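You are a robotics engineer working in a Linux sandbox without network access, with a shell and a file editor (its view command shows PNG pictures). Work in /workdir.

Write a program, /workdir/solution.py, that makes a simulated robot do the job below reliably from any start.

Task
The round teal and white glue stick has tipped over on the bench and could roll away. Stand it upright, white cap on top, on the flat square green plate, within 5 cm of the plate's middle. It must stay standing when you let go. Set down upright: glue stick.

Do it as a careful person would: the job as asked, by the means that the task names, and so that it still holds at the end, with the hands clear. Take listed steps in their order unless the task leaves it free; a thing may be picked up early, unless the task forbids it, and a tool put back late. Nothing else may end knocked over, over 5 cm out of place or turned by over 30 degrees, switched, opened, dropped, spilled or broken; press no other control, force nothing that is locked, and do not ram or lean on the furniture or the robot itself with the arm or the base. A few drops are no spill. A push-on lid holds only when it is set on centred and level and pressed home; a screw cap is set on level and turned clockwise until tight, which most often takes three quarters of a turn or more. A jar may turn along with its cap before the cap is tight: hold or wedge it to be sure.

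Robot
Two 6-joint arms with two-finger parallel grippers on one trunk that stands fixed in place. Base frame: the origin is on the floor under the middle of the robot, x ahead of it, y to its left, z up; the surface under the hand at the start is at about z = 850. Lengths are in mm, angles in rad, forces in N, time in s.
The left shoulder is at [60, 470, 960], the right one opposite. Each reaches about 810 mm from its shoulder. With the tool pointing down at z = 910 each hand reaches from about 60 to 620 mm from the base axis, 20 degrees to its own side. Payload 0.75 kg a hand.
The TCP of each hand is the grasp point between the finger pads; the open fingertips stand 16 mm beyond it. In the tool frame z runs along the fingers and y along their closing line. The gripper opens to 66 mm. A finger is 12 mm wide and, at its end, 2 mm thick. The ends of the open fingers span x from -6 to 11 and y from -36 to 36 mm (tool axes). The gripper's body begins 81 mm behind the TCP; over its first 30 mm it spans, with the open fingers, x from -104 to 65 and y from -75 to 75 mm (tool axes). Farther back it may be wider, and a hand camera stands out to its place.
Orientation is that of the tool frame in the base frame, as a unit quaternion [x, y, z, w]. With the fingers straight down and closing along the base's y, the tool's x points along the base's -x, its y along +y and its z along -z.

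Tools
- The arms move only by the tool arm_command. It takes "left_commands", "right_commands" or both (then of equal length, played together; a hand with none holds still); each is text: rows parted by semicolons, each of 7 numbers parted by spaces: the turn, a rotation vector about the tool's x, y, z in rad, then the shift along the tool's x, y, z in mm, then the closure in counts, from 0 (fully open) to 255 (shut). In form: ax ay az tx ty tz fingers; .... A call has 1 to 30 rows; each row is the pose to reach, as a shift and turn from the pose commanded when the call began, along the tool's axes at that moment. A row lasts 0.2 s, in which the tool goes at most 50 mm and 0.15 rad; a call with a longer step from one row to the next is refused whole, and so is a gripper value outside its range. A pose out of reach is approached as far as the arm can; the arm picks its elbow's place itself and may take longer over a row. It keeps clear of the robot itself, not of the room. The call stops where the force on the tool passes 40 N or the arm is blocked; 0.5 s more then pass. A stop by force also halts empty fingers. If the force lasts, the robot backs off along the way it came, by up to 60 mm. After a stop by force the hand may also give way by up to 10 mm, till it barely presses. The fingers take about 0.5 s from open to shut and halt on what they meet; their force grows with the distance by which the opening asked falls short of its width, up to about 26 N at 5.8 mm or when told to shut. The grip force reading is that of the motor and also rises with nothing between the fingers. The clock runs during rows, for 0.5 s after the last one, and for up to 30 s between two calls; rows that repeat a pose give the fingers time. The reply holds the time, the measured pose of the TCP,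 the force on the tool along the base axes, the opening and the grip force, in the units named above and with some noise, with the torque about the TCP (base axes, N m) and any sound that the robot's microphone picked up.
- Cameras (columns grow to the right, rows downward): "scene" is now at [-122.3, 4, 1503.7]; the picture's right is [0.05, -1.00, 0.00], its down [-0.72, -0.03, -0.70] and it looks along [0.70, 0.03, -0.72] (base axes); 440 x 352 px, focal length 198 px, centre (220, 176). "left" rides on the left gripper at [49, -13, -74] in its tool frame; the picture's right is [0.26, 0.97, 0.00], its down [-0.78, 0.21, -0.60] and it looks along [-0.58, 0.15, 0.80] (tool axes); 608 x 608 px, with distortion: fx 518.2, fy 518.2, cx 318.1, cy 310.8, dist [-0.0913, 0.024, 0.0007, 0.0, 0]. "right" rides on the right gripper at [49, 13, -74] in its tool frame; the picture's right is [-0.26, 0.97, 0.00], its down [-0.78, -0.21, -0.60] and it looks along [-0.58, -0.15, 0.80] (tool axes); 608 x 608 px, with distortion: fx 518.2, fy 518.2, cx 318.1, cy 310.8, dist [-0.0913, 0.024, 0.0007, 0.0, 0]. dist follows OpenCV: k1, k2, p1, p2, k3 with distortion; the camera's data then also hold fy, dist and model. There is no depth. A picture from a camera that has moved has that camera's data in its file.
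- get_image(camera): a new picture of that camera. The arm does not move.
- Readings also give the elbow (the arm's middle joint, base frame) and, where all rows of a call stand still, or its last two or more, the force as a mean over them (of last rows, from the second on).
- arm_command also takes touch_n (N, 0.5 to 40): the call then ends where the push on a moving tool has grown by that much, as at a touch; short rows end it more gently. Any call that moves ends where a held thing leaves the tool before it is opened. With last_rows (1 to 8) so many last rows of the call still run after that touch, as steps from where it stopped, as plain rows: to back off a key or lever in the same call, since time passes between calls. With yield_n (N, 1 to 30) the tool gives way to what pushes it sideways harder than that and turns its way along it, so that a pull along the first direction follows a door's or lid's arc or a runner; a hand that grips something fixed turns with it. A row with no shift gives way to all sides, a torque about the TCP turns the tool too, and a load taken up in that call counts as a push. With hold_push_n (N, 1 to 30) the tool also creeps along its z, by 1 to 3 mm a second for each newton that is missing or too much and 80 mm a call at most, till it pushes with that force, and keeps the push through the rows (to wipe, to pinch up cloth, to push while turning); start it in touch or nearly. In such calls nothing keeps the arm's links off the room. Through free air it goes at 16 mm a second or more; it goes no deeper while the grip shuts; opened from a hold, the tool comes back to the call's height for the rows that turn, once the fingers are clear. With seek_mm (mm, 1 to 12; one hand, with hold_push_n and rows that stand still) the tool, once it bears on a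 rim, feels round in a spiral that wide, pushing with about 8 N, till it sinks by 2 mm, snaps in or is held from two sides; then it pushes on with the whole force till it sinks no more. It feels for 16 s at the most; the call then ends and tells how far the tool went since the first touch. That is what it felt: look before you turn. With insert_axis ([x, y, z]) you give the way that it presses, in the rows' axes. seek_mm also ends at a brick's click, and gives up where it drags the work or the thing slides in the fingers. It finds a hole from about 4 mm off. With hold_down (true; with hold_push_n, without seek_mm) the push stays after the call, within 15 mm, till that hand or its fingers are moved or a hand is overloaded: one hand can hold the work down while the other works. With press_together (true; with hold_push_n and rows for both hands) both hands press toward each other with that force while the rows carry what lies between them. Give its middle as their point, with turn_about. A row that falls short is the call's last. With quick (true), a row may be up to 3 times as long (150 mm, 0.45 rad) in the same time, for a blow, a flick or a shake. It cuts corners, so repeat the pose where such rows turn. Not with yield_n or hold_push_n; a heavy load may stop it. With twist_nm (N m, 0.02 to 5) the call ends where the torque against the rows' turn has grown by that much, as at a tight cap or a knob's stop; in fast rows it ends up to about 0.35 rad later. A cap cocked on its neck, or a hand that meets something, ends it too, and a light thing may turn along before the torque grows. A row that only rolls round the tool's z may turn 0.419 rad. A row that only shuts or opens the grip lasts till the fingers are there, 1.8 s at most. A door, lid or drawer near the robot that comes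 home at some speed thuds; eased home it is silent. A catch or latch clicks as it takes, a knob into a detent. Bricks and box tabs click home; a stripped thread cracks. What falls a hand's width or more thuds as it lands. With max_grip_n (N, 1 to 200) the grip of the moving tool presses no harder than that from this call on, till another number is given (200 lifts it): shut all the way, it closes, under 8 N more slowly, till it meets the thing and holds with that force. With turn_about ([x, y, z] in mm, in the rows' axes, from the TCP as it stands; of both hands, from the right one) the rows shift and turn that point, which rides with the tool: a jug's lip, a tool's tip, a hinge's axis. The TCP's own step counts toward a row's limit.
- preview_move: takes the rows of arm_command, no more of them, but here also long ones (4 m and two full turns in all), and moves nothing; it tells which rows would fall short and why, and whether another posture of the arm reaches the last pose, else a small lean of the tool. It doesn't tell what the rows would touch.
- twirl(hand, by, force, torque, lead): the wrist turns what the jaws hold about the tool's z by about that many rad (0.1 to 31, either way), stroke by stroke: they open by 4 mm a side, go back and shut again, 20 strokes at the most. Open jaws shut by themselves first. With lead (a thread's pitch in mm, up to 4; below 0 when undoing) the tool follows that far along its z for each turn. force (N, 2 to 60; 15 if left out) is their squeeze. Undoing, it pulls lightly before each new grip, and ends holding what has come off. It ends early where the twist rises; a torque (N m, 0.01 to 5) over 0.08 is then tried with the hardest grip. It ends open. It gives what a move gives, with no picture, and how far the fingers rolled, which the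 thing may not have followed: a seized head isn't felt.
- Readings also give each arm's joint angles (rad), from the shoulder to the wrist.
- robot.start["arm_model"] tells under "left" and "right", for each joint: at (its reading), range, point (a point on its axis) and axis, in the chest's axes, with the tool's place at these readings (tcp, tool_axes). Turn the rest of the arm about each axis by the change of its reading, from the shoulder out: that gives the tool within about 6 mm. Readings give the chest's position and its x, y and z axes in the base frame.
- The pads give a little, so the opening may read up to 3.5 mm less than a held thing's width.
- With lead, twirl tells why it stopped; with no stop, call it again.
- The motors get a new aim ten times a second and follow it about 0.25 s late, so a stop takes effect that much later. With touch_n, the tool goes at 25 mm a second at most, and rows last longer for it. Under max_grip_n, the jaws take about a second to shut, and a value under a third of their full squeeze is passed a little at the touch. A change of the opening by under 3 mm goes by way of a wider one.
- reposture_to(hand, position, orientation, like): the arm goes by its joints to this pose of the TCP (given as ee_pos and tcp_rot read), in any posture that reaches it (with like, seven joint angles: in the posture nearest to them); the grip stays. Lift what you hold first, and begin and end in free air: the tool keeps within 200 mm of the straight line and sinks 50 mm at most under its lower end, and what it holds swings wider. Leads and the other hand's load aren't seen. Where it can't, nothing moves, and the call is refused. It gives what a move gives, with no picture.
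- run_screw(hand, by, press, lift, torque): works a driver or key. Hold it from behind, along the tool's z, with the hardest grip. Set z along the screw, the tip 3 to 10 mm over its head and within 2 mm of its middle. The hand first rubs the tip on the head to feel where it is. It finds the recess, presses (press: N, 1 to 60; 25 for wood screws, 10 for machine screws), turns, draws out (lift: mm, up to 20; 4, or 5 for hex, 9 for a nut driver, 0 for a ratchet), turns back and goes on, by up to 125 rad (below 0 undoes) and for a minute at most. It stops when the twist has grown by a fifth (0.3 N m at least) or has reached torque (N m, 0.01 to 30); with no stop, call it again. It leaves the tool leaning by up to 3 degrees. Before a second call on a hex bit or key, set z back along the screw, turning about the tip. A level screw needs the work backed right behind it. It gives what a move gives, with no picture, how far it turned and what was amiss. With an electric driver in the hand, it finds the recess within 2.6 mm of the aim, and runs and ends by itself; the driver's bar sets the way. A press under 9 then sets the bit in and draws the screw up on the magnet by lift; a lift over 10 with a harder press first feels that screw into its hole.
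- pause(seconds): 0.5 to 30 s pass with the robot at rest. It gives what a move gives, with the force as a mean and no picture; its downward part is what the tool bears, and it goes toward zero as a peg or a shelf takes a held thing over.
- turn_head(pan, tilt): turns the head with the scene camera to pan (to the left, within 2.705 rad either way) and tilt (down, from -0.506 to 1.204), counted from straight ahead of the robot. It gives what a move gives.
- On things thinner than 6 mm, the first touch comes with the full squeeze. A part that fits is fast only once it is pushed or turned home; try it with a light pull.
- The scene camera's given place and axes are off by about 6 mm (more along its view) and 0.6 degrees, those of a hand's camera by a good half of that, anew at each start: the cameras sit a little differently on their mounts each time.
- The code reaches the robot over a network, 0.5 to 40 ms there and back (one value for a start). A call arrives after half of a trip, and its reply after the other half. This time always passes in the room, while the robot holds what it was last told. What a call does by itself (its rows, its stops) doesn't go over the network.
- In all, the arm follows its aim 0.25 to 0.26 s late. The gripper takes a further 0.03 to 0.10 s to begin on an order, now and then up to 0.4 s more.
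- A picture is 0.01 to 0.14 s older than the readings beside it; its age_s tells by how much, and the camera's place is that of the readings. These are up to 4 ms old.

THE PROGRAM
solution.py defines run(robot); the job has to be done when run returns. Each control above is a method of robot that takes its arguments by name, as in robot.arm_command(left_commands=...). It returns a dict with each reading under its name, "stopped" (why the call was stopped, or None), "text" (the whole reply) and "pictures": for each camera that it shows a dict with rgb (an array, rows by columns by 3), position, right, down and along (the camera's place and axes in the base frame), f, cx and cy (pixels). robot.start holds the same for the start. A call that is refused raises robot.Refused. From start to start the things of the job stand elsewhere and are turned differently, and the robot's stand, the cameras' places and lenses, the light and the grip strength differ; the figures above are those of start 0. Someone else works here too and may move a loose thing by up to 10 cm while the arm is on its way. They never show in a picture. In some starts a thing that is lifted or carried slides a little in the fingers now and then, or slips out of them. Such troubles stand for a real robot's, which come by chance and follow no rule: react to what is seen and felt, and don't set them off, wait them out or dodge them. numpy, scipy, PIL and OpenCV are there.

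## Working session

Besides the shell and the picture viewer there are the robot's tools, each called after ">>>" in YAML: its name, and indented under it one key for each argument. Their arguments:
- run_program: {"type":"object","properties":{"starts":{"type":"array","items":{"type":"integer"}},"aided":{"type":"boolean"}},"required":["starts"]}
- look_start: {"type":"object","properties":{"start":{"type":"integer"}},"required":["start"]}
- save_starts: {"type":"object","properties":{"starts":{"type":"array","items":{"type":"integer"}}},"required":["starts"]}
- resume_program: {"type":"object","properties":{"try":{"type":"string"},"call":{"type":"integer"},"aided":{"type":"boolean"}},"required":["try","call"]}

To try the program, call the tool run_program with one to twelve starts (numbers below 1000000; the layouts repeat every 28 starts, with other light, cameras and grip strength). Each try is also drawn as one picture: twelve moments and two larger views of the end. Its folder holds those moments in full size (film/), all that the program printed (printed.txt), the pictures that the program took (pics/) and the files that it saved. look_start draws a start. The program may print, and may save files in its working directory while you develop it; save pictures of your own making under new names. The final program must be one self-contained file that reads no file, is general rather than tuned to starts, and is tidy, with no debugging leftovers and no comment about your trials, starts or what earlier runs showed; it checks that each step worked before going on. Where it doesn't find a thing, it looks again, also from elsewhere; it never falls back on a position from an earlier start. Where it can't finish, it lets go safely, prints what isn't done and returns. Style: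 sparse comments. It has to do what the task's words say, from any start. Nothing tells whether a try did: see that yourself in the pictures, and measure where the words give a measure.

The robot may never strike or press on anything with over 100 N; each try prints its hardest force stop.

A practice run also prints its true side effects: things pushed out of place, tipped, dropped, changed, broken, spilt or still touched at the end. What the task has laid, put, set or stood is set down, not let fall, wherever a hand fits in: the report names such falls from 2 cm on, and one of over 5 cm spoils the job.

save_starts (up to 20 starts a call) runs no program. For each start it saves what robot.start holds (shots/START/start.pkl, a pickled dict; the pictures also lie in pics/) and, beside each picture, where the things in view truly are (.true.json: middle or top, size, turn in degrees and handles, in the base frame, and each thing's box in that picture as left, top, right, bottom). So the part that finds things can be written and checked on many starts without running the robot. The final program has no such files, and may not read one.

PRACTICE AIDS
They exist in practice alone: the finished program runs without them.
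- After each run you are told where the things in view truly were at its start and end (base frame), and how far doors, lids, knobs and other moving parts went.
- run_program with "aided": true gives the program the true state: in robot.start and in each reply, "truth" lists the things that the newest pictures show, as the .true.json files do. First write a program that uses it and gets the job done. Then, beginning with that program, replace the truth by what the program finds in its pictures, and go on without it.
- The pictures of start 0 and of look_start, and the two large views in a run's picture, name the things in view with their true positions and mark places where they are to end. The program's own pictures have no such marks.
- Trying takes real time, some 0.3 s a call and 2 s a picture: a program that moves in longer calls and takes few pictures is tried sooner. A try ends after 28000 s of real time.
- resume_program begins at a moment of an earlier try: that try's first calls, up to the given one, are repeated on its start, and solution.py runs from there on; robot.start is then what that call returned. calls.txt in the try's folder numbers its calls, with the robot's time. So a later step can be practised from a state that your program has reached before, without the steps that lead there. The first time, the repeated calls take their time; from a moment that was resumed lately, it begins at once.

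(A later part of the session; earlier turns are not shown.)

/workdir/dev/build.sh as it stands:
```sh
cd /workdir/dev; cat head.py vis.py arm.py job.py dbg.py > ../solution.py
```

>>> resume_program:
  try: "008_start21"
  call: 21

```text
start 21: the program ran to its end; ended at 31 s after 11 calls; force stops 0; side effects: glue is still touched; picture: runs/029_start21/film.png
truly, at the start (base frame, mm): glue stick middle [424.0, 270.0, 863.0], turned 33.0 degrees; smooth build plate middle [336.0, -146.0, 851.0], turned -177.0 degrees; funnel middle [277.0, 188.0, 912.0], turned -89.0 degrees; glue stick cap middle [404.0, 301.0, 863.0], turned 33.0 degrees; cured resin cover middle [530.0, 170.0, 858.0], turned -101.0 degrees; resin bracket middle [545.0, 340.0, 870.0], turned -114.0 degrees; sanding block middle [670.0, 150.0, 865.0], turned -90.0 degrees; steel drip tray middle [585.0, 430.0, 860.0], turned -90.0 degrees
truly, at the end (base frame, mm): glue stick middle [417.0, 266.0, 890.0], turned 33.0 degrees; smooth build plate middle [336.0, -146.0, 851.0], turned -177.0 degrees; glue stick cap middle [397.0, 297.0, 890.0], turned 33.0 degrees; funnel middle [277.0, 188.0, 912.0], turned -89.0 degrees; resin bracket middle [545.0, 340.0, 870.0], turned -114.0 degrees; cured resin cover middle [530.0, 170.0, 858.0], turned -101.0 degrees; steel drip tray middle [585.0, 430.0, 860.0], turned -90.0 degrees; top drawer unit drawer middle [387.0, 230.0, 650.0], slid to 0.0 (shut 0.0, open 375.0); resin knob middle [625.0, 430.0, 871.0], turned -78.0 degrees; resin gear middle [545.0, 520.0, 867.0], turned -90.0 degrees; sanding block middle [670.0, 150.0, 865.0], turned -90.0 degrees; microfibre cloth middle [602.0, -482.0, 853.0], its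 own corners [[482.0, -359.0, 853.0], [477.0, -593.0, 854.0], [714.0, -600.0, 853.0], [719.0, -366.0, 853.0]], 100% lying open; clean build platform middle [795.0, 370.0, 895.0], turned -90.0 degrees; used build platform middle [795.0, 120.0, 895.0], turned -90.0 degrees; worn build platform middle [570.0, -730.0, 895.0], turned -90.0 degrees; printed rook middle [795.0, 120.0, 963.0], turned -90.0 degrees
truly, parts that move: blow gun trigger turns from 0 (shut) to 12 (open) degrees: -0 at the start, -0 to -0 on the way, -0 at the end; top drawer unit drawer slides from 0 (shut) to 375 (open) mm: 0 at the start, 0 to 0 on the way, 0 at the end
```

```bash
cd /workdir/runs; sed -e 's/ q \[[^]]*\] / /' 028_start4/log.txt 029_start21/log.txt | cut -c1-170
```

```text
   t 72.6 l [481.6 276.5 865.1] err [-1.7 -1.2 -5.1] [-0.2  0.7  0. ] F [-0.2 -0.6 -3.7] w 52.3  []
   t 73.3 l [481.4 276.7 865.1] err [-1.9 -1.  -6.6] [-0.1  0.6  0.1] F [ 6.2 -1.7 -3.8] w 52.1  []
   t 74.1 l [481.2 276.8 865. ] err [-2.1 -0.9 -8.2] [-0.   0.7 -0. ] F [ 0.  -0.3 -5.6] w 52.0  []
   t 74.8 l [480.1 277.1 865.3] err [-3.2 -0.6 -9.4] [0.  1.1 0. ] F [ 1.2 -0.7 -7.1] w 52.0  []
   t 75.5 l [479.6 277.4 865.3] err [ -3.7  -0.3 -10.9] [0.1 1.3 0. ] F [ 2.7 -0.3 -7.6] w 52.2  []
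   t 76.2 l [479.2 277.5 865.4] err [ -4.1  -0.2 -12.3] [0.2 1.4 0. ] F [ 5.3 -1.6 -8.1] w 51.8  []
   t 76.9 l [478.3 277.6 865.6] err [ -5.   -0.1 -13.6] [ 0.2  1.6 -0. ] F [ 0.9 -0.9 -9.2] w 51.8  []
   t 77.6 l [477.9 277.4 866.6] err [ -5.4  -0.3 -14.1] [ 0.3  1.7 -0.1] F [ -0.4   0.3 -10.1] w 51.8  []
SEEN by12 [487.  269.9 855.9] [-0.53  0.85  0.02] y -4.0 z 11.2 s 53.6 lean 22.8 sc 0.73 true []
   t 79.8 l [478.  277.5 868.3] err [ -5.3  -0.2 -12.4] [ 0.2  1.8 -0.3] F [ 6.8 -1.4  0.2] w 23.5  []
SEEN held [489.1 270.4 856.6] [-0.52  0.85  0.02] y -6.0 z 12.2 s 53.9 lean 22.8 sc 0.69 true []
   t 81.7 l [477.8 277.6 894.4] err [ -5.5  -0.1 -16.3] [ 0.2  1.9 -0.3] F [ -2.2   1.3 -10. ] w 23.5  []
SEEN held [489.1 270.7 882.9] [-0.53  0.85  0.02] y -6.3 z 12.0 s 54.0 lean 22.8 sc 0.73 true []
   t 23.3 l [417.6 276.7 871.6] err [-2.5 -1.8 -5.1] [-0.5  1.   0.5] F [ 0.1 -0.7 -7.4] w 51.8  []
   t 24.0 l [416.7 277.2 871.5] err [-3.4 -1.3 -6.7] [-0.3  1.2  0.2] F [ 2.5 -1.9 -6. ] w 51.8  []
   t 24.7 l [415.9 277.5 871.4] err [-4.2 -1.  -8.3] [-0.2  1.4  0.1] F [ 1.  -1.7 -9.6] w 51.8  []
   t 25.5 l [415.2 277.9 871.7] err [-4.9 -0.6 -9.5] [-0.   1.6 -0. ] F [-1.4 -0.2 -9.9] w 52.2  []
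   t 26.2 l [414.9 278.2 871.8] err [ -5.2  -0.3 -10.9] [0.2 1.8 0. ] F [ -1.1  -0.5 -11.1] w 52.2  []
   t 26.9 l [415.  278.  873.5] err [ -5.1  -0.5 -10.7] [0.1 1.7 0.1] F [  1.6  -0.7 -10. ] w 52.2  []
SEEN by12 [425.4 273.6 862.4] [-0.61  0.79 -0.04] y -5.8 z 12.4 s 51.0 lean 23.2 sc 0.85 true []
   t 29.4 l [414.5 277.8 874.5] err [-5.6 -0.7 -9.7] [ 0.1  1.8 -0.1] F [ 3.6 -0.5 -1.7] w 23.4  []
SEEN held [418.1 267.8 863.4] [-0.61  0.8  -0.04] y 2.9 z 12.6 s 51.2 lean 23.2 sc 0.80 true []
   t 31.4 l [414.4 277.8 901.4] err [ -5.7  -0.7 -12.8] [ 0.1  1.8 -0.2] F [ -1.6  -0.4 -10.7] w 23.4  []
SEEN held [418.1 267.8 890.5] [-0.6   0.8  -0.04] y 2.8 z 12.4 s 51.3 lean 23.2 sc 0.74 true []
```

```bash
cd /workdir/dev && sh build.sh && wc -l head.py vis.py arm.py job.py dbg.py && cat head.py arm.py
```

```text
   65 head.py
  307 vis.py
  169 arm.py
  329 job.py
   24 dbg.py
  894 total
"""Stands the lying glue stick, cap up, in the middle of the green plate."""
from contextlib import suppress

import cv2
import numpy as np
from scipy.optimize import least_squares
from scipy.spatial.transform import Rotation, Slerp

UP = np.array([0.0, 0.0, 1.0])
BENCH_Z = 850.0
PLATE_Z = BENCH_Z + 2.0
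PLATE_SIDE = 310.0
CLUTTER_Z = BENCH_Z + 135.0
SEARCH_RANGE = 850.0

# The glue stick, in mm along its axis from the foot.
RADIUS = 12.5
LABEL = (18.0, 60.5)
CAP_AT = 69.3
LENGTH = 98.0
GRIP_AT = 52.0

# The gripper.
OPEN, NARROW, SHUT = 0, 55, 255
TIP = 16.0
SLACK_DRAG = 6.0
BODY_CORNERS = np.array([[x, y, -81.0] for x in (-104, 65) for y in (-75, 75)])


class Setback(Exception):
    """A step did not work."""


class OutOfReach(Setback):
    pass


def unit(v):
    return v / np.linalg.norm(v, axis=-1, keepdims=True)


def level(v):
    return unit(v * [1.0, 1.0, 0.0])


def heading(angle):
    return np.stack([np.cos(angle), np.sin(angle), np.zeros_like(angle)], -1)


def apart(a, b):
    """The level distance between two points."""
    return np.linalg.norm((a - b)[:2])


def rot(vector):
    return Rotation.from_rotvec(vector).as_matrix()


def rotvec(matrix):
    return Rotation.from_matrix(matrix).as_rotvec()


def grid(*axes):
    return [a.reshape(-1, 1) for a in np.meshgrid(*axes, indexing="ij")]


class Arm:
    """One arm: its kinematics, its last readings and the pose that it was last told (aim)."""

    JOINTS = [0, 1, 3, 4, 5, 6]

    def __init__(self, robot, hand):
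        self.robot, self.hand = robot, hand
        model = robot.start["arm_model"][hand]
        points = np.array(model["point"])
        upper = points[3] - points[1]
        self.limits = np.array(model["range"])[self.JOINTS]
        self.shoulder = points[1] + robot.start["chest position"]
        self.sign = np.sign(model["axis"][0][2])
        self.crook = np.arctan2(upper @ np.cross(model["axis"][1], UP), upper[2]) - model["at"][1]
        self.links = np.linalg.norm([upper, points[5] - points[3], model["tcp"] - points[5]], axis=1)
        self.closure = OPEN
        self.read(robot.start)
        self.aim_p, self.aim_R = self.p, self.R

    def read(self, reply):
        self.p = np.array(reply[self.hand + "_ee_pos"], float)
        self.R = Rotation.from_quat(reply[self.hand + "_tcp_rot"]).as_matrix()
        self.width = reply[self.hand + "_gripper_width"]
        self.push = reply[self.hand + "_contact_force"][2]

    def look(self):
        return View(self.robot.get_image(camera=self.hand)["pictures"][self.hand])

    @property
    def holding(self):
        return self.closure == SHUT and abs(self.width - 2 * RADIUS) < 7

    def chain(self, q):
        """The tool's pose at these joint angles."""
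        waist = rot(self.sign * q[0] * UP)
        forearm = waist @ rot([0, q[1] + q[2], 0])
        R = forearm @ Rotation.from_euler("ZYZ", [self.sign * q[3], q[4], self.sign * q[5]]).as_matrix()
        elbow = self.shoulder + self.links[0] * (waist @ rot([0, q[1] + self.crook, 0]))[:, 2]
        wrist = elbow + self.links[1] * forearm[:, 2]
        return wrist + self.links[2] * R[:, 2], R

    def joints(self, p, R):
        """Joint angles for a pose, elbow up and wrist bent as at the start; out of reach the arm is straight."""
        upper, fore, hand = self.links
        w = p - hand * R[:, 2] - self.shoulder
        bend = np.arccos(np.clip((w @ w - upper ** 2 - fore ** 2) / (2 * upper * fore), -1, 1))
        lean = np.arctan2(np.hypot(w[0], w[1]), w[2]) - np.arctan2(fore * np.sin(bend), upper + fore * np.cos(bend))
        bearing = np.arctan2(w[1], w[0])
        W = (rot(bearing * UP) @ rot([0, lean + bend, 0])).T @ R
        return np.array([self.sign * bearing, lean - self.crook, bend + self.crook,
                         self.sign * np.arctan2(W[1, 2], W[0, 2]), np.arccos(np.clip(W[2, 2], -1, 1)),
                         self.sign * np.arctan2(W[2, 1], -W[2, 0])])

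    def slack(self, p, R):
        """How far a pose is from the joints' limits, a straight elbow and a straight wrist, in rad."""
        q = self.joints(p, R)
        return min(np.min(q - self.limits[:, 0]), np.min(self.limits[:, 1] - q), q[2] - self.crook - 0.25, q[4] - 0.1)

    def strain(self, *poses):
        """The cost of these poses; infinite if one is out of reach or puts the gripper's body on the bench."""
        slack = min(self.slack(p, R) for p, R in poses)
        if slack < 0.05 or min(p[2] - underhang(R) for p, R in poses) < PLATE_Z + 12:
            return np.inf
        return 6 * max(0, 0.25 - slack)

    def play(self, poses, closures=None):
        """Sends the poses as rows."""
        rows = list(zip(poses, closures or [self.closure] * len(poses)))
        for first in range(0, len(rows), 30):
            part = rows[first:first + 30]
            steps = [(*rotvec(self.aim_R.T @ R), *(self.aim_R.T @ (p - self.aim_p)), closure) for (p, R), closure in part]
            text = "; ".join(("%.4f " * 6 + "%d") % step for step in steps)
            reply = self.robot.arm_command(**{self.hand + "_commands": text})
            self.read(reply)
            (self.aim_p, self.aim_R), self.closure = part[-1]
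            dbg_move(self, reply)
            if reply["stopped"] or "short by" in reply["text"] or self.misses(self.aim_p, self.aim_R, 60, 0.25):
                self.aim_p, self.aim_R = self.p, self.R
                raise Setback(f"the {self.hand} arm fell short ({reply['stopped'] or 'out of reach'})")

    def misses(self, p, R, distance, angle):
        return np.linalg.norm(p - self.p) > distance or np.linalg.norm(rotvec(R @ self.R.T)) > angle

    def straight(self, p, R, step=15.0):
        self.play(spaced(line((self.aim_p, self.aim_R), (p, R)), step))

    def shift(self, way, step=15.0):
        self.straight(self.aim_p + way, self.aim_R, step)

    def settle_on(self, p, R):
        """Goes straight to a pose, making up for how far the soft arm now rests from its aim."""
        self.straight(p + self.aim_p - self.p, self.aim_R @ self.R.T @ R, 8.0)

    def touch_down(self, lowest):
        """Sinks in small steps till the tool stalls on something, then eases off.

        The joints' friction swamps a light touch in the force reading, so the stall is what counts.
        """
        step, states = 2.5, [(self.p[2], self.push)]
        while self.p[2] > lowest:
            self.shift(-step * UP)
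            states.append((self.p[2], self.push))
            for back in range(2, min(len(states), 6)):
                height, push = states[-1 - back]
                lost = back * step - (height - self.p[2])
                if lost > 0.65 * back * step and (self.push - push > 6 or lost > 9):
                    dbg('TOUCH', back, round(lost, 1), ' '.join('%.1f/%.1f' % (z - self.p[2], f) for z, f in states))
                    self.shift(lost * UP)
                    return
        raise Setback("no surface was felt")

    def take_up_slack(self):
        """Raises the aim till the tool just leaves a surface. Until then the sticking joints drag it along instead."""
        height = self.p[2]
        self.shift(10 * UP, 3.0)
        for _ in range(25):
            if self.p[2] > height + 0.5:
                return
            self.shift(1.5 * UP)
        raise Setback("the hand does not rise")

    def grip(self, *closures):
        self.play([(self.aim_p, self.aim_R)] * len(closures), closures)

    def route(self, p, R, floor=CLUTTER_Z):
        """Rows that rise till the hand is over the height floor, cross there by the joints and come down on the pose."""
        def raised(p, R):
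            p = np.array([p[0], p[1], max(p[2], floor + max(underhang(R), 25))])
            for _ in range(15):
                q = self.joints(p, R)
                if q[2] > self.crook + 0.3 and q[4] < self.limits[4, 1] - 0.06:
                    break
                p -= 8 * level(p - self.shoulder)
            return p, R

        start = self.aim_p, self.aim_R
        first, last = self.joints(*raised(*start)), self.joints(*raised(p, R))
        crossing = [raised(*self.chain(q)) for q in np.linspace(first, last, 40)[1:-1]]
        return spaced(line(start, raised(*start)) + crossing + line(raised(p, R), (p, R)), 35.0)

    def travel(self, p, R, floor=CLUTTER_Z):
        self.play(self.route(p, R, floor))

    def park(self):
        home = self.shoulder + [270, 0, 140]
        if np.linalg.norm(self.aim_p - home) > 30:
            self.travel(home, np.diag([-1.0, 1.0, -1.0]), CLUTTER_Z + 40)


def underhang(R):
    """How far the gripper's body reaches below the TCP."""
    return -np.min(BODY_CORNERS @ R[2])


def line(start, goal):
    turn = rotvec(start[1].T @ goal[1])
    return [(start[0] + t * (goal[0] - start[0]), start[1] @ rot(t * turn)) for t in np.linspace(0, 1, 8)]


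def spaced(poses, step, turn=0.135):
    """Rows along a way of poses, each at most step mm and turn rad long."""
    places, turns = np.array([p for p, _ in poses]), Rotation.from_matrix([R for _, R in poses])
    sizes = np.maximum(np.linalg.norm(np.diff(places, axis=0), axis=1) / step, (turns[:-1].inv() * turns[1:]).magnitude() / turn)
    marks = np.r_[0, np.cumsum(sizes + 1e-6)]
    rows = np.linspace(0, marks[-1], int(np.ceil(marks[-1])) + 1)[1:]
    points = np.column_stack([np.interp(rows, marks, column) for column in places.T])
    return list(zip(points, Slerp(marks, turns)(rows).as_matrix()))
```

```bash
cd /workdir/dev && cat job.py dbg.py
```

```text
def frame_of(axis, ahead):
    ahead = unit(ahead - (ahead @ axis) * axis)
    return np.column_stack([axis, ahead, np.cross(axis, ahead)])


def hold_for(lean, side, lying):
    """The stick in the tool's frame, its cap toward this side of the tool's x and the hand leaning toward the cap."""
    sin, cos = np.sin(np.radians(lean)), np.cos(np.radians(lean))
    axis = np.array([side * cos, 0, -sin])
    depth = TIP + (max(11 * side * sin, -6 * side * sin) - RADIUS) / cos if lying else 0.0
    return Stick(depth * UP - GRIP_AT * axis, axis)


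def hold_measures(hold):
    """Where the stick's axis passes the fingers: mm from its foot, mm to the side and mm beyond the TCP."""
    along = -hold.foot[0] / hold.axis[0]
    return along, *hold.at(along)[1:]


def tool_pose(hold, stick, ahead, above=0.0):
    """The tool's pose that brings the held stick to a pose or above it, the fingers reaching across it toward ahead."""
    R = frame_of(stick.axis, ahead) @ frame_of(hold.axis, UP).T
    return stick.at(GRIP_AT) - R @ hold.at(GRIP_AT) + above * UP, R


def cheapest(options):
    """What follows the cost in the option of least cost."""
    best = min(options, key=lambda option: option[0], default=[np.inf])
    if best[0] == np.inf:
        raise OutOfReach("the place is out of reach")
    return best[1:]


def reaches(arm, hold, stick):
    """Costs and directions of the fingers with which the arm can have the stick at rest in this pose."""
    out = level(stick.foot - arm.shoulder)
    if stick.standing:
        ways = [(abs(swing + 0.15 * arm.sign), rot(swing * UP) @ out) for swing in np.radians(np.arange(-70, 71, 10))]
    else:
        ways = [(80 * abs(roll), rot(roll * stick.axis) @ -UP) for roll in (0.0, -0.25, 0.25)]
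    for cost, ahead in ways:
        cost += arm.strain(tool_pose(hold, stick, ahead), tool_pose(hold, stick, ahead, 90))
        if cost < np.inf:
            yield cost, ahead


def viewpoints(arm, spot, way, height):
    """Costs and poses from which the hand's camera looks down on a spot, best with the hand leaning toward way."""
    sight = hold_for(25, -1, True).axis
    out = level(spot - arm.shoulder)
    for slant in (0.0, 0.3, 0.6, 0.9):
        ray = np.sin(slant) * out - np.cos(slant) * UP
        for turn in np.radians(np.arange(-180, 180, 20)):
            R = frame_of(ray, rot(turn * UP) @ way) @ frame_of(np.cross([0, 1, 0], sight), sight).T
            p = spot - ray * height / np.cos(slant)
            yield 3 * slant + 0.3 * abs(turn) + arm.strain((p, R)), arm, p, R


class Job:
    ATTEMPTS = 8
    NEAR_ENOUGH = 40.0
    HEAD_POSES = [(0.0, 0.85), (0.4, 0.95), (-0.4, 0.95)]
    SWEEP = [np.array([x, y, BENCH_Z]) for y in (0, 220, -220, 440, -440) for x in (350, 550)]
    # Cost, lean and side. The last four can't stand the stick up, but can lay it down another way round.
    GRIPS = [(0, 25, -1), (1, 33, -1), (2, 19, -1), (0, 0, -1), (0, 0, 1), (0, -25, 1), (1, -33, 1)]

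    def __init__(self, robot):
        self.robot = robot
        self.troubles = (Setback, robot.Refused)
        self.arms = [Arm(robot, hand) for hand in ("left", "right")]
        self.plate = None
        self.head_error = np.zeros(3)
        self.hold = None
        self.origin = None
        self.first_depth = 0.0
        self.left_standing = False

    def use(self, arm):
        if arm is not self.arm:
            self.arm.park()
        self.arm = arm

    def scene(self):
        return View(self.robot.get_image(camera="scene")["pictures"]["scene"])

    def look_down_on(self, spot, way=np.array([1.0, 0.0, 0.0]), height=175.0):
        arm, p, R = cheapest(option for arm in self.arms for option in viewpoints(arm, spot, way, height))
        self.use(arm)
        arm.travel(p, R)
        return arm.look()

    def survey(self):
        """Finds the plate, with the arms out of the way, and returns guesses at the stick."""
        for arm in self.arms:
            arm.park()
        self.plate, guesses = None, []
        for pan, tilt in self.HEAD_POSES:
            self.robot.turn_head(pan=pan, tilt=tilt)
            view = self.scene()
            self.plate = find_plate(view) if self.plate is None else self.plate
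            guesses = guesses or spot_sticks(view)
            if self.plate is not None and guesses:
                break
        for spot in self.SWEEP[:6]:
            if self.plate is None:
                with suppress(OutOfReach):
                    self.plate = find_plate(self.look_down_on(spot, height=330.0))
        if self.plate is None:
            raise Setback("the green plate is not in sight")
        return guesses

    def locate(self, guesses):
        """Checks the best guesses with a hand's camera, then searches the bench with it."""
        spots = []
        for guess in guesses:
            if len(spots) < 3 and all(apart(guess.middle, spot) > 80 for spot, *_ in spots):
                spots.append((guess.foot,) if guess.standing else (guess.middle, guess.axis))
        for spot in spots + [(spot,) for spot in self.SWEEP]:
            try:
                stick = find_stick(self.look_down_on(*spot))
            except OutOfReach:
                continue
            dbg_seen('top', self.arm, stick)
            if stick is not None:
                return stick
        raise Setback("the glue stick is not in sight")

    def places(self, arm, hold):
        """Costs, poses and finger directions for the held stick on the plate: upright, or else lying ready for that."""
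        middle = self.plate + self.head_error
        out = level(middle - arm.shoulder)
        for short in (0, 8, 16, 24, 60, 90, 120):
            stick = Stick(middle - short * out, UP)
            for cost, ahead in reaches(arm, hold, stick):
                yield cost + short / 20 + 3 * (short > 24), stick, ahead
        upright_grip = hold_for(*self.GRIPS[0][1:], True)
        for short in (0, 50, 100):
            for axis in heading(np.radians(np.arange(0, 360, 30))):
                stick = Stick(middle - short * out + RADIUS * UP - axis * LENGTH / 2, axis)
                for cost, ahead in reaches(arm, hold, stick):
                    for again, _ in (way for other in self.arms for way in reaches(other, upright_grip, stick)):
                        yield 15 + cost + 2 * again + short / 100, stick, ahead

    def grasps(self, stick):
        """Costs, arms, holds and finger directions that take the stick so that it can go on the plate."""
        rest = Stick(stick.foot * [1, 1, 0] + PLATE_Z * UP, UP) if stick.standing else stick
        for arm in self.arms:
            for cost, lean, side in self.GRIPS:
                hold = hold_for(lean, side, not stick.standing)
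                ways = list(reaches(arm, hold, rest))
                if ways:
                    onward = min((place[0] for place in self.places(arm, hold)), default=np.inf)
                    yield from ((cost + strain + onward, arm, hold, ahead) for strain, ahead in ways)

    def see_by_hand(self, expected, doubt):
        stick = find_stick_by_hand(self.arm.look(), self.arm.R, expected, doubt)
        dbg_seen('by%d' % doubt, self.arm, stick)
        if stick is None:
            raise Setback("the glue stick is not before the fingers")
        return stick

    def reach_down(self, hold, stick, ahead):
        """Brings the open fingers round the lying stick, their tips on the bench."""
        arm = self.arm
        for _ in range(4):
            p, R = tool_pose(hold, stick, ahead, 65)
            if not arm.misses(p, R, 18, 0.12):
                break
            arm.travel(p, R, CLUTTER_Z if apart(p, arm.p) > 60 else BENCH_Z + 40)
            stick = find_stick(arm.look())
            dbg_seen('hover', arm, stick)
            if stick is None or stick.standing:
                raise Setback("the glue stick is not under the hand")
        else:
            raise Setback("the hand did not come to rest over the glue stick")
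        arm.closure = NARROW
        arm.settle_on(*tool_pose(hold, stick, ahead, 32))
        stick = self.see_by_hand(stick, 12)
        p, R = tool_pose(hold, stick, ahead, 16)
        arm.settle_on(p + SLACK_DRAG * level(p - arm.shoulder), R)
        arm.touch_down(BENCH_Z - 5)
        arm.take_up_slack()
        return stick

    def reach_across(self, hold, stick, ahead):
        """Brings the open fingers round the standing stick from the side."""
        arm = self.arm
        stick = Stick(stick.foot * [1, 1, 0] + PLATE_Z * UP, UP)
        p, R = tool_pose(hold, stick, ahead)
        arm.travel(p - 100 * R[:, 2], R)
        for gap, doubt in ((65, 45), (35, 15), (0, 15)):
            stick = self.see_by_hand(stick, doubt)
            p, R = tool_pose(hold, stick, ahead)
            arm.settle_on(p - gap * R[:, 2], R)
        return stick

    def pick(self, stick):
        arm, hold, ahead = cheapest(self.grasps(stick))
        dbg('GRASP', arm.hand, hold.axis, ahead)
        self.use(arm)
        stick = (self.reach_across if stick.standing else self.reach_down)(hold, stick, ahead)
        stick = self.see_by_hand(stick, 12)
        along, aside, beyond = hold_measures(stick.held_by(arm.p, arm.R))
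        if abs(along - GRIP_AT) > 14 or abs(aside) > 16 or beyond > 24:
            raise Setback("the glue stick is not between the fingers")
        self.hold, self.origin = stick.held_by(arm.p + aside * arm.R[:, 1], arm.R), (stick, ahead)
        self.first_depth = beyond
        self.left_standing = False
        arm.grip(100, 125, 150, 175, SHUT)
        arm.shift(30 * UP, 3.0)
        self.check_hold()
        return stick

    def check_hold(self):
        arm = self.arm
        if not arm.holding:
            raise Setback("the glue stick is not in the fingers")
        stick = find_stick_by_hand(arm.look(), arm.R, self.hold.carried(arm.p, arm.R))
        dbg_seen('held', arm, stick)
        if stick is not None:
            self.hold = stick.held_by(arm.p, arm.R)

    def carry_along(self, rows):
        """Plays the rows in short legs, looking at the hold after each. False if it changed, so that they no longer fit."""
        planned = self.hold
        for first in range(0, len(rows), 4):
            self.arm.play(rows[first:first + 4])
            self.check_hold()
            stick, source = self.hold.carried(self.arm.p, self.arm.R), self.origin[0]
            loose = hold_measures(self.hold)[2] > self.first_depth + 7
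            if loose and not source.standing and apart(stick.middle, source.middle) < 60:
                raise Setback("the glue stick slid toward the fingertips")
            if self.hold.axis @ planned.axis < 0.99 or np.linalg.norm(self.hold.middle - planned.middle) > 15:
                return False
        return True

    def carry(self):
        """Takes the stick over its place on the plate, which may be moved meanwhile, and returns that place."""
        for _ in range(6):
            place = cheapest(self.places(self.arm, self.hold))
            dbg('PLACE', place[0].foot, place[0].axis, place[1], 'plate', self.plate, self.head_error)
            if not self.carry_along(self.arm.route(*tool_pose(self.hold, *place, 60))):
                continue
            plate = find_plate(self.scene())
            if plate is not None and apart(plate, self.plate) > 12:
                self.plate = plate
            elif self.arm.strain(tool_pose(self.hold, *place)) < np.inf:
                return place
        raise Setback("no place on the plate suits the hold")

    def set_down(self, place, ahead):
        arm = self.arm
        arm.settle_on(*tool_pose(self.hold, place, ahead, 42))
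        self.check_hold()
        arm.settle_on(*tool_pose(self.hold, place, ahead, 24))
        height = tool_pose(self.hold, place, ahead)[0][2]
        arm.touch_down(height - 30)
        dbg('foot', self.hold.carried(arm.p, arm.R).foot, 'target', place.foot)
        if not arm.holding or arm.p[2] > height + 23:
            raise Setback("the glue stick did not get down to the surface")

    def release(self):
        self.arm.grip(170, 160, 150, 140, 120, 90, 50, OPEN)
        self.arm.shift(-65 * self.arm.R[:, 2], 10.0)

    def let_go(self):
        """After a setback: puts a held stick back where it was, or else down where it is, and draws the hand clear."""
        arm = self.arm
        if arm.holding:
            try:
                low = apart(self.origin[0].middle, arm.p) < 40
                arm.travel(*tool_pose(self.hold, *self.origin, 55), BENCH_Z if low else CLUTTER_Z + 20)
                self.set_down(*self.origin)
            except self.troubles:
                with suppress(*self.troubles):
                    arm.touch_down(BENCH_Z - 5)
        with suppress(*self.troubles):
            arm.grip(*(closure for closure in (165, 150, 135, 100, 50) if closure < arm.closure), OPEN)
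            arm.shift(-50 * arm.R[:, 2], 10.0)

    def attempt(self):
        """Looks at the bench and moves the stick once. True if there was nothing left to do."""
        guesses = self.survey()
        dbg('survey', self.plate, [(g.middle, g.axis, round(g.score, 2)) for g in guesses[:2]])
        on_plate = [guess for guess in guesses if apart(guess.foot, self.plate) < PLATE_SIDE / 2]
        upright = best_of([guess for guess in on_plate if guess.standing], on_plate[0].score - 0.06 if on_plate else 0)
        centred = upright is not None and apart(upright.foot, self.plate) < self.NEAR_ENOUGH
        if upright: dbg('upright', upright.foot - self.plate, upright.score)
        if centred and self.left_standing:
            return True
        stick = self.locate(guesses)
        if centred and stick.standing:
            self.left_standing = True
            return False
        self.head_error = np.zeros(3)
        stick = self.pick(stick)
        for guess in guesses:
            if guess.standing == stick.standing and apart(guess.middle, stick.middle) < 45:
                trust = 1.0 if apart(guess.middle, self.plate) < PLATE_SIDE / 2 else 0.5
                self.head_error = trust * (stick.middle - guess.middle) * [1, 1, 0]
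                break
        place, ahead = self.carry()
        self.set_down(place, ahead)
        stick = self.hold.carried(self.arm.p, self.arm.R)
        self.release()
        self.left_standing = place.standing and self.see_by_hand(stick, 15).standing
        return False

    def run(self):
        for _ in range(self.ATTEMPTS):
            try:
                if self.attempt():
                    print("Done: the glue stick stands in the middle of the green plate.")
                    return
            except self.troubles as trouble:
                print("Setback:", trouble)
                dbg('SETBACK', trouble)
                self.let_go()
        for arm in self.arms:
            with suppress(*self.troubles):
                arm.park()
        print("Not done: the glue stick was not seen standing in the middle of the green plate.")


def run(robot):
    Job(robot).run()

np.set_printoptions(precision=1, suppress=True, linewidth=200)
_LAST = {}
_LOG = open('log.txt', 'w')
def dbg(*a):
    print(*a, file=_LOG, flush=True)
def dbg_move(arm, r):
    dbg('   t', r['time'], arm.hand[0], arm.p, 'err', arm.p - arm.aim_p, np.degrees(rotvec(arm.R @ arm.aim_R.T)), 'F', np.array(r[arm.hand + '_contact_force']), 'w', arm.width,
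        'q', np.array2string(np.array(r[arm.hand + '_joint angles'])[arm.JOINTS], precision=2), (r['stopped'] or '')[:75], [l for l in r['text'].split('\n') if 'heard' in l or 'short by' in l])
def dbg_seen(tag, arm, st):
    T = {o['name']: o for o in _LAST.get('truth') or []}
    tr = [T[n]['centre'] for n in ('glue stick', 'glue stick cap') if n in T] + [T[n]['tilt'] for n in ('glue stick',) if n in T]
    if st is None:
        return dbg('SEEN', tag, None, tr)
    h = st.held_by(arm.p, arm.R); s = -h.foot[0] / h.axis[0]; q = h.at(s)
    dbg('SEEN', tag, st.at(46.5), np.array2string(st.axis, precision=2), 'y %.1f z %.1f s %.1f lean %.1f sc %.2f' % (q[1], q[2], s, np.degrees(np.arctan2(-h.axis[2], -h.axis[0])), st.score), 'true', tr)
class _Spy:
    def __init__(s, r): s._r = r
    def __getattr__(s, n): return getattr(s._r, n)
    def get_image(s, **k):
        r = s._r.get_image(**k); _LAST.update(r); return r
_run = run
def run(robot):
    _run(_Spy(robot))
```

```bash
cd /workdir/dev && cat vis.py; cat mkexp7.py
```

```text
class View:
    """One picture with its camera model and colour maps."""

    def __init__(self, picture):
        self.rgb = np.asarray(picture["rgb"], np.float32)
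        self.pos = np.array(picture["position"], float)
        self.axes = np.array([picture[k] for k in ("right", "down", "along")], float)
        self.f = np.array([picture["f"], picture.get("fy", picture["f"])], float)
        self.c = np.array([picture["cx"], picture["cy"]], float)
        self.dist = np.array(picture.get("dist", np.zeros(5)), float)
        self.smooth = cv2.GaussianBlur(self.rgb, (0, 0), 0.5 + self.f[0] / 2000)
        r, g, b = self.smooth.transpose(2, 0, 1)
        self.tealness = (np.minimum(g, b) - r - 0.5 * abs(g - b)) / (g + b + 20)
        self.greenness = (g - np.maximum(r, b)) / (g + 10)

    def project(self, points):
        d = (points - self.pos) @ self.axes.T
        x, y = (d[..., k] / np.maximum(d[..., 2], 1) for k in (0, 1))
        k1, k2, p1, p2, k3 = self.dist
        r2 = np.minimum(x * x + y * y, 2)
        gain = 1 + r2 * (k1 + r2 * (k2 + r2 * k3))
        u = x * gain + 2 * p1 * x * y + p2 * (r2 + 2 * x * x)
        v = y * gain + 2 * p2 * x * y + p1 * (r2 + 2 * y * y)
        return np.stack([u, v], -1) * self.f + self.c

    def on_plane(self, pixels, z):
        """Where the pixels' rays meet the height z."""
        matrix = np.array([[self.f[0], 0, self.c[0]], [0, self.f[1], self.c[1]], [0, 0, 1]])
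        flat = cv2.undistortPoints(np.array(pixels, float).reshape(-1, 1, 2), matrix, self.dist)[:, 0]
        rays = np.column_stack([flat, np.ones(len(flat))]) @ self.axes
        return np.squeeze(self.pos + rays * ((z - self.pos[2]) / np.minimum(rays[:, 2:], -1e-3)))

    def scale(self, point):
        """Pixels per mm at a point."""
        return self.f[0] / max((point - self.pos) @ self.axes[2], 20)

    def shows(self, pixels, margin=2):
        size = np.array(self.rgb.shape[1::-1])
        return np.all((pixels > margin) & (pixels < size - 1 - margin), -1)

    @staticmethod
    def sample(image, pixels):
        count = pixels.size // 2
        table = np.resize(pixels.astype(np.float32), (-(-count // 1000), 1000, 2))
        values = cv2.remap(image, table, None, cv2.INTER_LINEAR, borderMode=cv2.BORDER_REPLICATE)
        return values.reshape(-1, *image.shape[2:])[:count].reshape(pixels.shape[:-1] + image.shape[2:])


class Stick:
    """A pose of the glue stick: the middle of its foot and the way to its cap."""

    def __init__(self, foot, axis, score=0.0):
        self.foot, self.axis, self.score = foot, axis, score

    def at(self, distance):
        return self.foot + distance * self.axis

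    def carried(self, p, R):
        """From the frame of a tool at p, R to the base frame."""
        return Stick(p + R @ self.foot, R @ self.axis)

    def held_by(self, p, R):
        """From the base frame to the frame of a tool at p, R."""
        return Stick(R.T @ (self.foot - p), R.T @ self.axis)

    @property
    def middle(self):
        return self.at(LENGTH / 2)

    @property
    def standing(self):
        return self.axis[2] > 0.8


class StickFinder:
    """Scores poses of the stick by colour, then fits the best to the edges of a close picture."""

    TEAL, EITHER, WHITE, OUTSIDE = range(4)

    def __init__(self, view, blob):
        self.view = view
        strength = np.percentile(view.tealness[blob], 80)
        self.teal = np.clip((view.tealness / strength - 0.15) / 0.4, 0, 1).astype(np.float32)
        low, high = view.smooth.min(2), view.smooth.max(2)
        bright = np.clip((low / np.median(view.smooth[..., 1][blob]) - 0.65) / 0.3, 0, 1)
        self.white = (bright * np.clip((0.38 - (high - low) / (high + 10)) / 0.15, 0, 1)).astype(np.float32)

    def frame(self, foot, axis):
        """Radial ways toward and across the camera, and the camera's distance from and along the axis."""
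        d = self.view.pos - foot
        along = np.sum(d * axis, -1, keepdims=True)
        d = d - along * axis
        toward = unit(d)
        return toward, np.cross(axis, toward), np.linalg.norm(d, axis=-1, keepdims=True), along

    def colour_scores(self, feet, axes):
        view = self.view
        gap = max(2.0, 1.3 / view.scale(feet.mean(0)))
        zones = [((2, 6, 10, 14), self.TEAL, 1.0), ((63, 66.5), self.TEAL, 1.0),
                 ((21, 30, 40, 50, 58), self.EITHER, 0.6), ((73, 80, 88, 96), self.WHITE, 1.0)]
        rows = [(s, RADIUS * np.cos(a), RADIUS * np.sin(a), kind, weight)
                for places, kind, weight in zones for s in places for a in (-1.0, -0.35, 0.35, 1.0)]
        rows += [(s, 0, side * (RADIUS + gap), self.OUTSIDE, 0.8)
                 for s in np.linspace(4, LENGTH - 4, 10) for side in (-1, 1)]
        s, near, across, kind, weight = np.array(rows).T
        toward, side, _, along = self.frame(feet, axes)
        points = (feet[:, None] + s[:, None] * axes[:, None]
                  + near[:, None] * toward[:, None] + across[:, None] * side[:, None])
        ends = [feet - gap * axes + np.sign(along) * RADIUS * toward,
                feet + (LENGTH + gap) * axes + np.sign(LENGTH - along) * RADIUS * toward]
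        pixels = view.project(np.concatenate([points, np.stack(ends, 1)], 1))
        kind, weight = np.r_[kind, self.OUTSIDE, self.OUTSIDE], np.r_[weight, 4, 3]
        teal, white = view.sample(self.teal, pixels), view.sample(self.white, pixels)
        match = np.select([kind == self.TEAL, kind == self.EITHER, kind == self.WHITE],
                          [teal, np.minimum(teal + white, 1), white * (1 - teal)], (1 - teal) * (1 - 0.4 * white))
        return np.where(view.shows(pixels), match, 0.7) @ weight / weight.sum()

    def search(self, feet, axes, keep=1):
        """The best few of these poses that differ from each other."""
        scores = self.colour_scores(feet, axes)
        found = []
        for _ in range(keep):
            k = np.argmax(scores)
            found.append(Stick(feet[k], axes[k], scores[k]))
            scores[(axes @ axes[k] > 0.98) & (np.linalg.norm(feet - feet[k], axis=1) < 15)] = 0
        return found

    def outline_table(self, stick):
        """Rows of distance, radius, angle, share of the rim's angle, way out along the axis, inner and outer colour."""
        along = self.frame(stick.foot, stick.axis)[3][0]
        rows = []
        for side in (-1, 1):
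            for s in np.arange(3, CAP_AT - 1, 2.5):
                inner = self.EITHER if LABEL[0] - 2 < s < LABEL[1] + 2 else self.TEAL
                rows.append((s, RADIUS, 0, side, 0, inner, self.OUTSIDE))
            for s in np.arange(CAP_AT + 2, LENGTH - 2, 2.5):
                rows.append((s, RADIUS, 0, side, 0, self.WHITE, self.OUTSIDE))
        for share in np.linspace(-0.65, 0.65, 13):
            rows.append((0.3, RADIUS - 0.3, np.pi * (along < 0), share, -1, self.TEAL, self.OUTSIDE))
            rows.append((LENGTH - 0.3, RADIUS - 0.3, np.pi * (along > LENGTH), share, 1, self.WHITE, self.OUTSIDE))
            rows.append((CAP_AT, RADIUS, 0, share, 1, self.TEAL, self.WHITE))
            rows.append((LABEL[0], RADIUS, 0, share, 1, self.TEAL, self.WHITE))
            rows.append((LABEL[1], RADIUS, 0, share, -1, self.TEAL, self.WHITE))
        return np.array(rows)

    def outline(self, stick, table, slide=0.0, turn=0.0):
        toward, side, distance, _ = self.frame(stick.foot, stick.axis)
        radius = table[:, 1:2]
        angle = table[:, 2:3] + table[:, 3:4] * np.arccos(np.minimum(radius / distance, 1)) + turn
        radial = np.cos(angle) * toward + np.sin(angle) * side
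        return self.view.project(stick.at(table[:, :1] + slide) + radius * radial)

    def edges(self, stick, table, reach):
        """For each outline point the likeliest edge on its normal: place, normal and strength."""
        view, way, inner, outer = self.view, table[:, 4:5], table[:, 5:6], table[:, 6:7]
        pixels = self.outline(stick, table)
        lengthwise = self.outline(stick, table, slide=1.0) - pixels
        tangent = np.where(way != 0, self.outline(stick, table, turn=0.05) - pixels, lengthwise)
        outward = np.where(way != 0, way * lengthwise, pixels - view.project(stick.at(table[:, :1])))
        normal = unit(tangent[:, ::-1] * [1, -1] + 1e-9)
        normal *= np.where(np.sum(normal * outward, 1, keepdims=True) < 0, -1, 1)
        offsets = np.arange(-reach, reach + 0.1, 0.5)

        def read(image, shift):
            return view.sample(image, pixels[:, None] + normal[:, None] * (offsets[:, None] + shift))

        depth = max(2.5, 0.6 * view.scale(stick.middle))
        teal_in, white_in = np.maximum(read(self.teal, -depth), read(self.teal, -2 * depth)), read(self.white, -depth)
        match = np.select([inner == self.TEAL, inner == self.WHITE], [teal_in, white_in], np.maximum(teal_in, white_in))
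        match *= (1 - read(self.teal, depth)) * np.where(outer == self.WHITE, read(self.white, depth), 1)
        step = np.linalg.norm(read(view.rgb, 1) - read(view.rgb, -1), axis=-1)
        peak = step >= np.maximum(np.roll(step, 1, 1), np.roll(step, -1, 1))
        strength = peak * match * step / (step + 25) * view.shows(pixels, 6)[:, None]
        best = np.argmax(strength * (1 - 0.4 * (offsets / reach) ** 2), 1)
        return pixels + normal * offsets[best, None], normal, strength[np.arange(len(best)), best]

    def fit(self, stick, prior):
        """Moves a pose onto the edges; its score becomes the share of the outline that was met."""
        for reach in (4.0, 3.0, 2.0, 1.2, 1.0):
            start, scale = stick, self.view.scale(stick.middle)
            table = self.outline_table(start)
            hits, normal, strength = self.edges(start, table, max(2, round(reach * scale)))
            toward, side, _, _ = self.frame(start.foot, start.axis)

            def moved(x):
                axis = unit(start.axis + (x[3] * toward + x[4] * side) / 50)
                return Stick(start.middle + x[:3] - axis * LENGTH / 2, axis)

            def misses(pose):
                return np.sum((self.outline(pose, table) - hits) * normal, 1) / max(0.6, 0.15 * reach * scale)

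            def residuals(x):
                miss = misses(moved(x))
                robust = np.sign(miss) * np.sqrt(strength * np.log1p(miss ** 2))
                return np.concatenate([robust, 0.02 * x, prior(moved(x))])

            stick = moved(least_squares(residuals, np.zeros(5), max_nfev=12).x)
        always_there = ~np.isin(table[:, 0], LABEL) | (table[:, 4] == 0)
        counted = always_there & self.view.shows(self.outline(stick, table), 6)
        met = (abs(misses(stick)) < 2.2) & (strength > 0.15)
        stick.score = (met & counted).sum() / max(counted.sum(), 0.6 * always_there.sum())
        return stick


def teal_blobs(view, least=None):
    """Masks of the most telling teal patches."""
    least = least or max(0.11, 0.55 * np.percentile(view.tealness, 99.99))
    count, labels, stats, _ = cv2.connectedComponentsWithStats((view.tealness > least).astype(np.uint8))
    weights = np.bincount(labels.ravel(), np.clip(view.tealness - min(least, 0.1), 0, 1).ravel() ** 2, count)
    smallest = (view.f[0] / 130) ** 2
    order = [k for k in np.argsort(-weights) if k and stats[k, cv2.CC_STAT_AREA] >= smallest]
    return [labels == k for k in order[:8]]


def resting_poses(view, blob, heights):
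    """Lying and standing poses that could show this teal patch, on a bench that seems off by these heights."""
    centre = np.argwhere(blob).mean(0)[::-1]
    spots = np.array([view.on_plane(centre, BENCH_Z + RADIUS + h) for h in heights])
    if np.linalg.norm(spots[0, :2]) > SEARCH_RANGE or view.pos[2] < PLATE_Z + LENGTH:
        return
    yaw, s, across, k = grid(np.radians(np.arange(0, 360, 7.5)), np.arange(8, 67, 4.0), np.arange(-9, 10, 3.0),
                             np.arange(len(spots)))
    axes = heading(yaw[:, 0])
    yield spots[k[:, 0]] - s * axes + across * np.cross(UP, axes), axes
    spots = np.array([view.on_plane(centre, PLATE_Z + h) for h in np.arange(4, 70, 4.0)])
    out = level(spots[0] - view.pos)
    k, across, lift = grid(np.arange(len(spots)), np.arange(-10, 11, 2.0), heights)
    feet = spots[k[:, 0]] + 0.8 * RADIUS * out + across * np.cross(UP, out)
    feet[:, 2] = PLATE_Z
    feet += (view.pos - feet) * lift / (view.pos[2] - PLATE_Z)
    yield feet, np.tile(UP, (len(feet), 1))


def spot_sticks(view):
    """Likely poses of the resting stick in a picture from afar, the best first."""
    found = []
    for least in (0.14, 0.07, 0.03):
        for blob in teal_blobs(view, least):
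            for feet, axes in resting_poses(view, blob, [0]):
                found += StickFinder(view, blob).search(feet, axes)
    return sorted((stick for stick in found if stick.score > 0.58), key=lambda stick: -stick.score)


def find_stick(view):
    """The resting stick in a hand's picture from above, or None."""
    guesses = []
    for blob in teal_blobs(view)[:3]:
        finder = StickFinder(view, blob)
        for feet, axes in resting_poses(view, blob, [-12, -4, 4, 12]):
            guesses += [(guess, finder) for guess in finder.search(feet, axes, 3)]
    guesses.sort(key=lambda pair: -pair[0].score)
    fits = []
    for guess, finder in guesses[:5]:
        if guess.score > max(0.6, guesses[0][0].score - 0.1):
            level_parts = [0, 1] if guess.standing else [2]
            stick = finder.fit(guess, lambda pose: pose.axis[level_parts] / 0.05)
            stick.score = (stick.score + finder.colour_scores(stick.foot[None], stick.axis[None])[0]) / 2
            fits.append(stick)
    return best_of(fits, 0.65)


def find_stick_by_hand(view, R, expected, doubt=0):
    """The stick near its expected pose by the fingers of a tool turned by R, or None.

    doubt is how far to the side it may be; 0 means that the fingers hold it.
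    """
    blobs = teal_blobs(view)
    if not blobs:
        return None
    finder = StickFinder(view, blobs[0])
    across = unit(R[:, 1] - (R[:, 1] @ expected.axis) * expected.axis)
    ahead = np.cross(across, expected.axis)
    pitches = (-7, 0, 7) if doubt else np.arange(-48, 49, 6)
    aside = max(doubt + 3, 9)
    pitch, slide, depth, shift = grid(np.radians(pitches), np.arange(-36, 37, 3.0),
                                      max(doubt, 15) * np.linspace(-1, 1, 7), np.arange(-aside, aside + 1, 3.0))
    axes = np.cos(pitch) * expected.axis + np.sin(pitch) * ahead
    feet = expected.at(GRIP_AT) + depth * ahead + shift * across - (GRIP_AT + slide) * axes

    def prior(pose):
        return [] if doubt else [pose.axis @ R[:, 1] / 0.03]

    fits = [finder.fit(guess, prior) for guess in [expected] + finder.search(feet, axes, 4)]
    fits[0].score += 0.04
    return best_of(fits, 0.38)


def best_of(sticks, least):
    return max((stick for stick in sticks if stick.score > least), key=lambda stick: stick.score, default=None)


def find_plate(view):
    """The middle of the least square round the green, or None if too little of it shows."""
    green = ((view.greenness > 0.08) & (view.tealness < 0.08)).astype(np.uint8)
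    _, labels, stats, _ = cv2.connectedComponentsWithStats(cv2.morphologyEx(green, cv2.MORPH_OPEN, np.ones((3, 3))))
    areas = stats[1:, cv2.CC_STAT_AREA]
    if not len(areas):
        return None
    pixels = np.argwhere(np.isin(labels, 1 + np.flatnonzero(areas > 0.12 * areas.max())))[:, ::-1]
    hull = cv2.convexHull(view.on_plane(pixels, PLATE_Z)[:, :2].astype(np.float32))[:, 0]
    frames = np.array([rot(angle * UP)[:2, :2] for angle in np.radians(np.arange(90))])
    low, high = (hull @ frames).min(1), (hull @ frames).max(1)
    k = np.argmin((high - low).max(1))
    if np.any(abs((high - low)[k] / PLATE_SIDE - 1) > 0.08):
        return None
    return np.array([*frames[k] @ (low[k] + high[k]) / 2, PLATE_Z])
import pickle,sys
cases = eval(sys.argv[1])
keys = {tuple(round(v) for v in pickle.load(open(f'../shots/{i}/start.pkl','rb'))['left_ee_pos']): c for i, c in cases.items()}
print('CASES =', repr(keys))
print('''
def run(robot):
    p0 = np.array(robot.start['left_ee_pos'])
    case = CASES[min(CASES, key=lambda k: np.linalg.norm(p0 - k))]
    print(case)
    J = Job(_Spy(robot))
    if case[0] == 'sweep':
        global spot_sticks
        real = spot_sticks
        spot_sticks = lambda view: real(view) if J.left_standing else []
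    elif case[0] == 'noplate':
        global find_plate
        real = find_plate
        find_plate = lambda view: real(view) if view.f[0] > 300 or J.left_standing else None
    else:
        def places(arm, hold):
            base = J.origin[0].middle * [1, 1, 0] + BENCH_Z * UP if case[0] == 'here' else J.plate
            spot = base + [case[1], case[2], 0]
            if case[0] == 'stand':
                st = Stick(spot, UP)
            else:
                ax = heading(np.radians(float(case[3]))); st = Stick(spot + RADIUS * UP - ax * LENGTH / 2, ax)
            for cost, ahead in reaches(arm, hold, st):
                yield cost, st, ahead
        J.pick(J.locate(J.survey()))
        J.places = places
        try:
            J.set_down(*J.carry()); J.release()
        except Setback as e:
            print('setup failed', e); J.let_go()
        del J.places
        dbg('=== SETUP DONE')
    J.run()
''')
```

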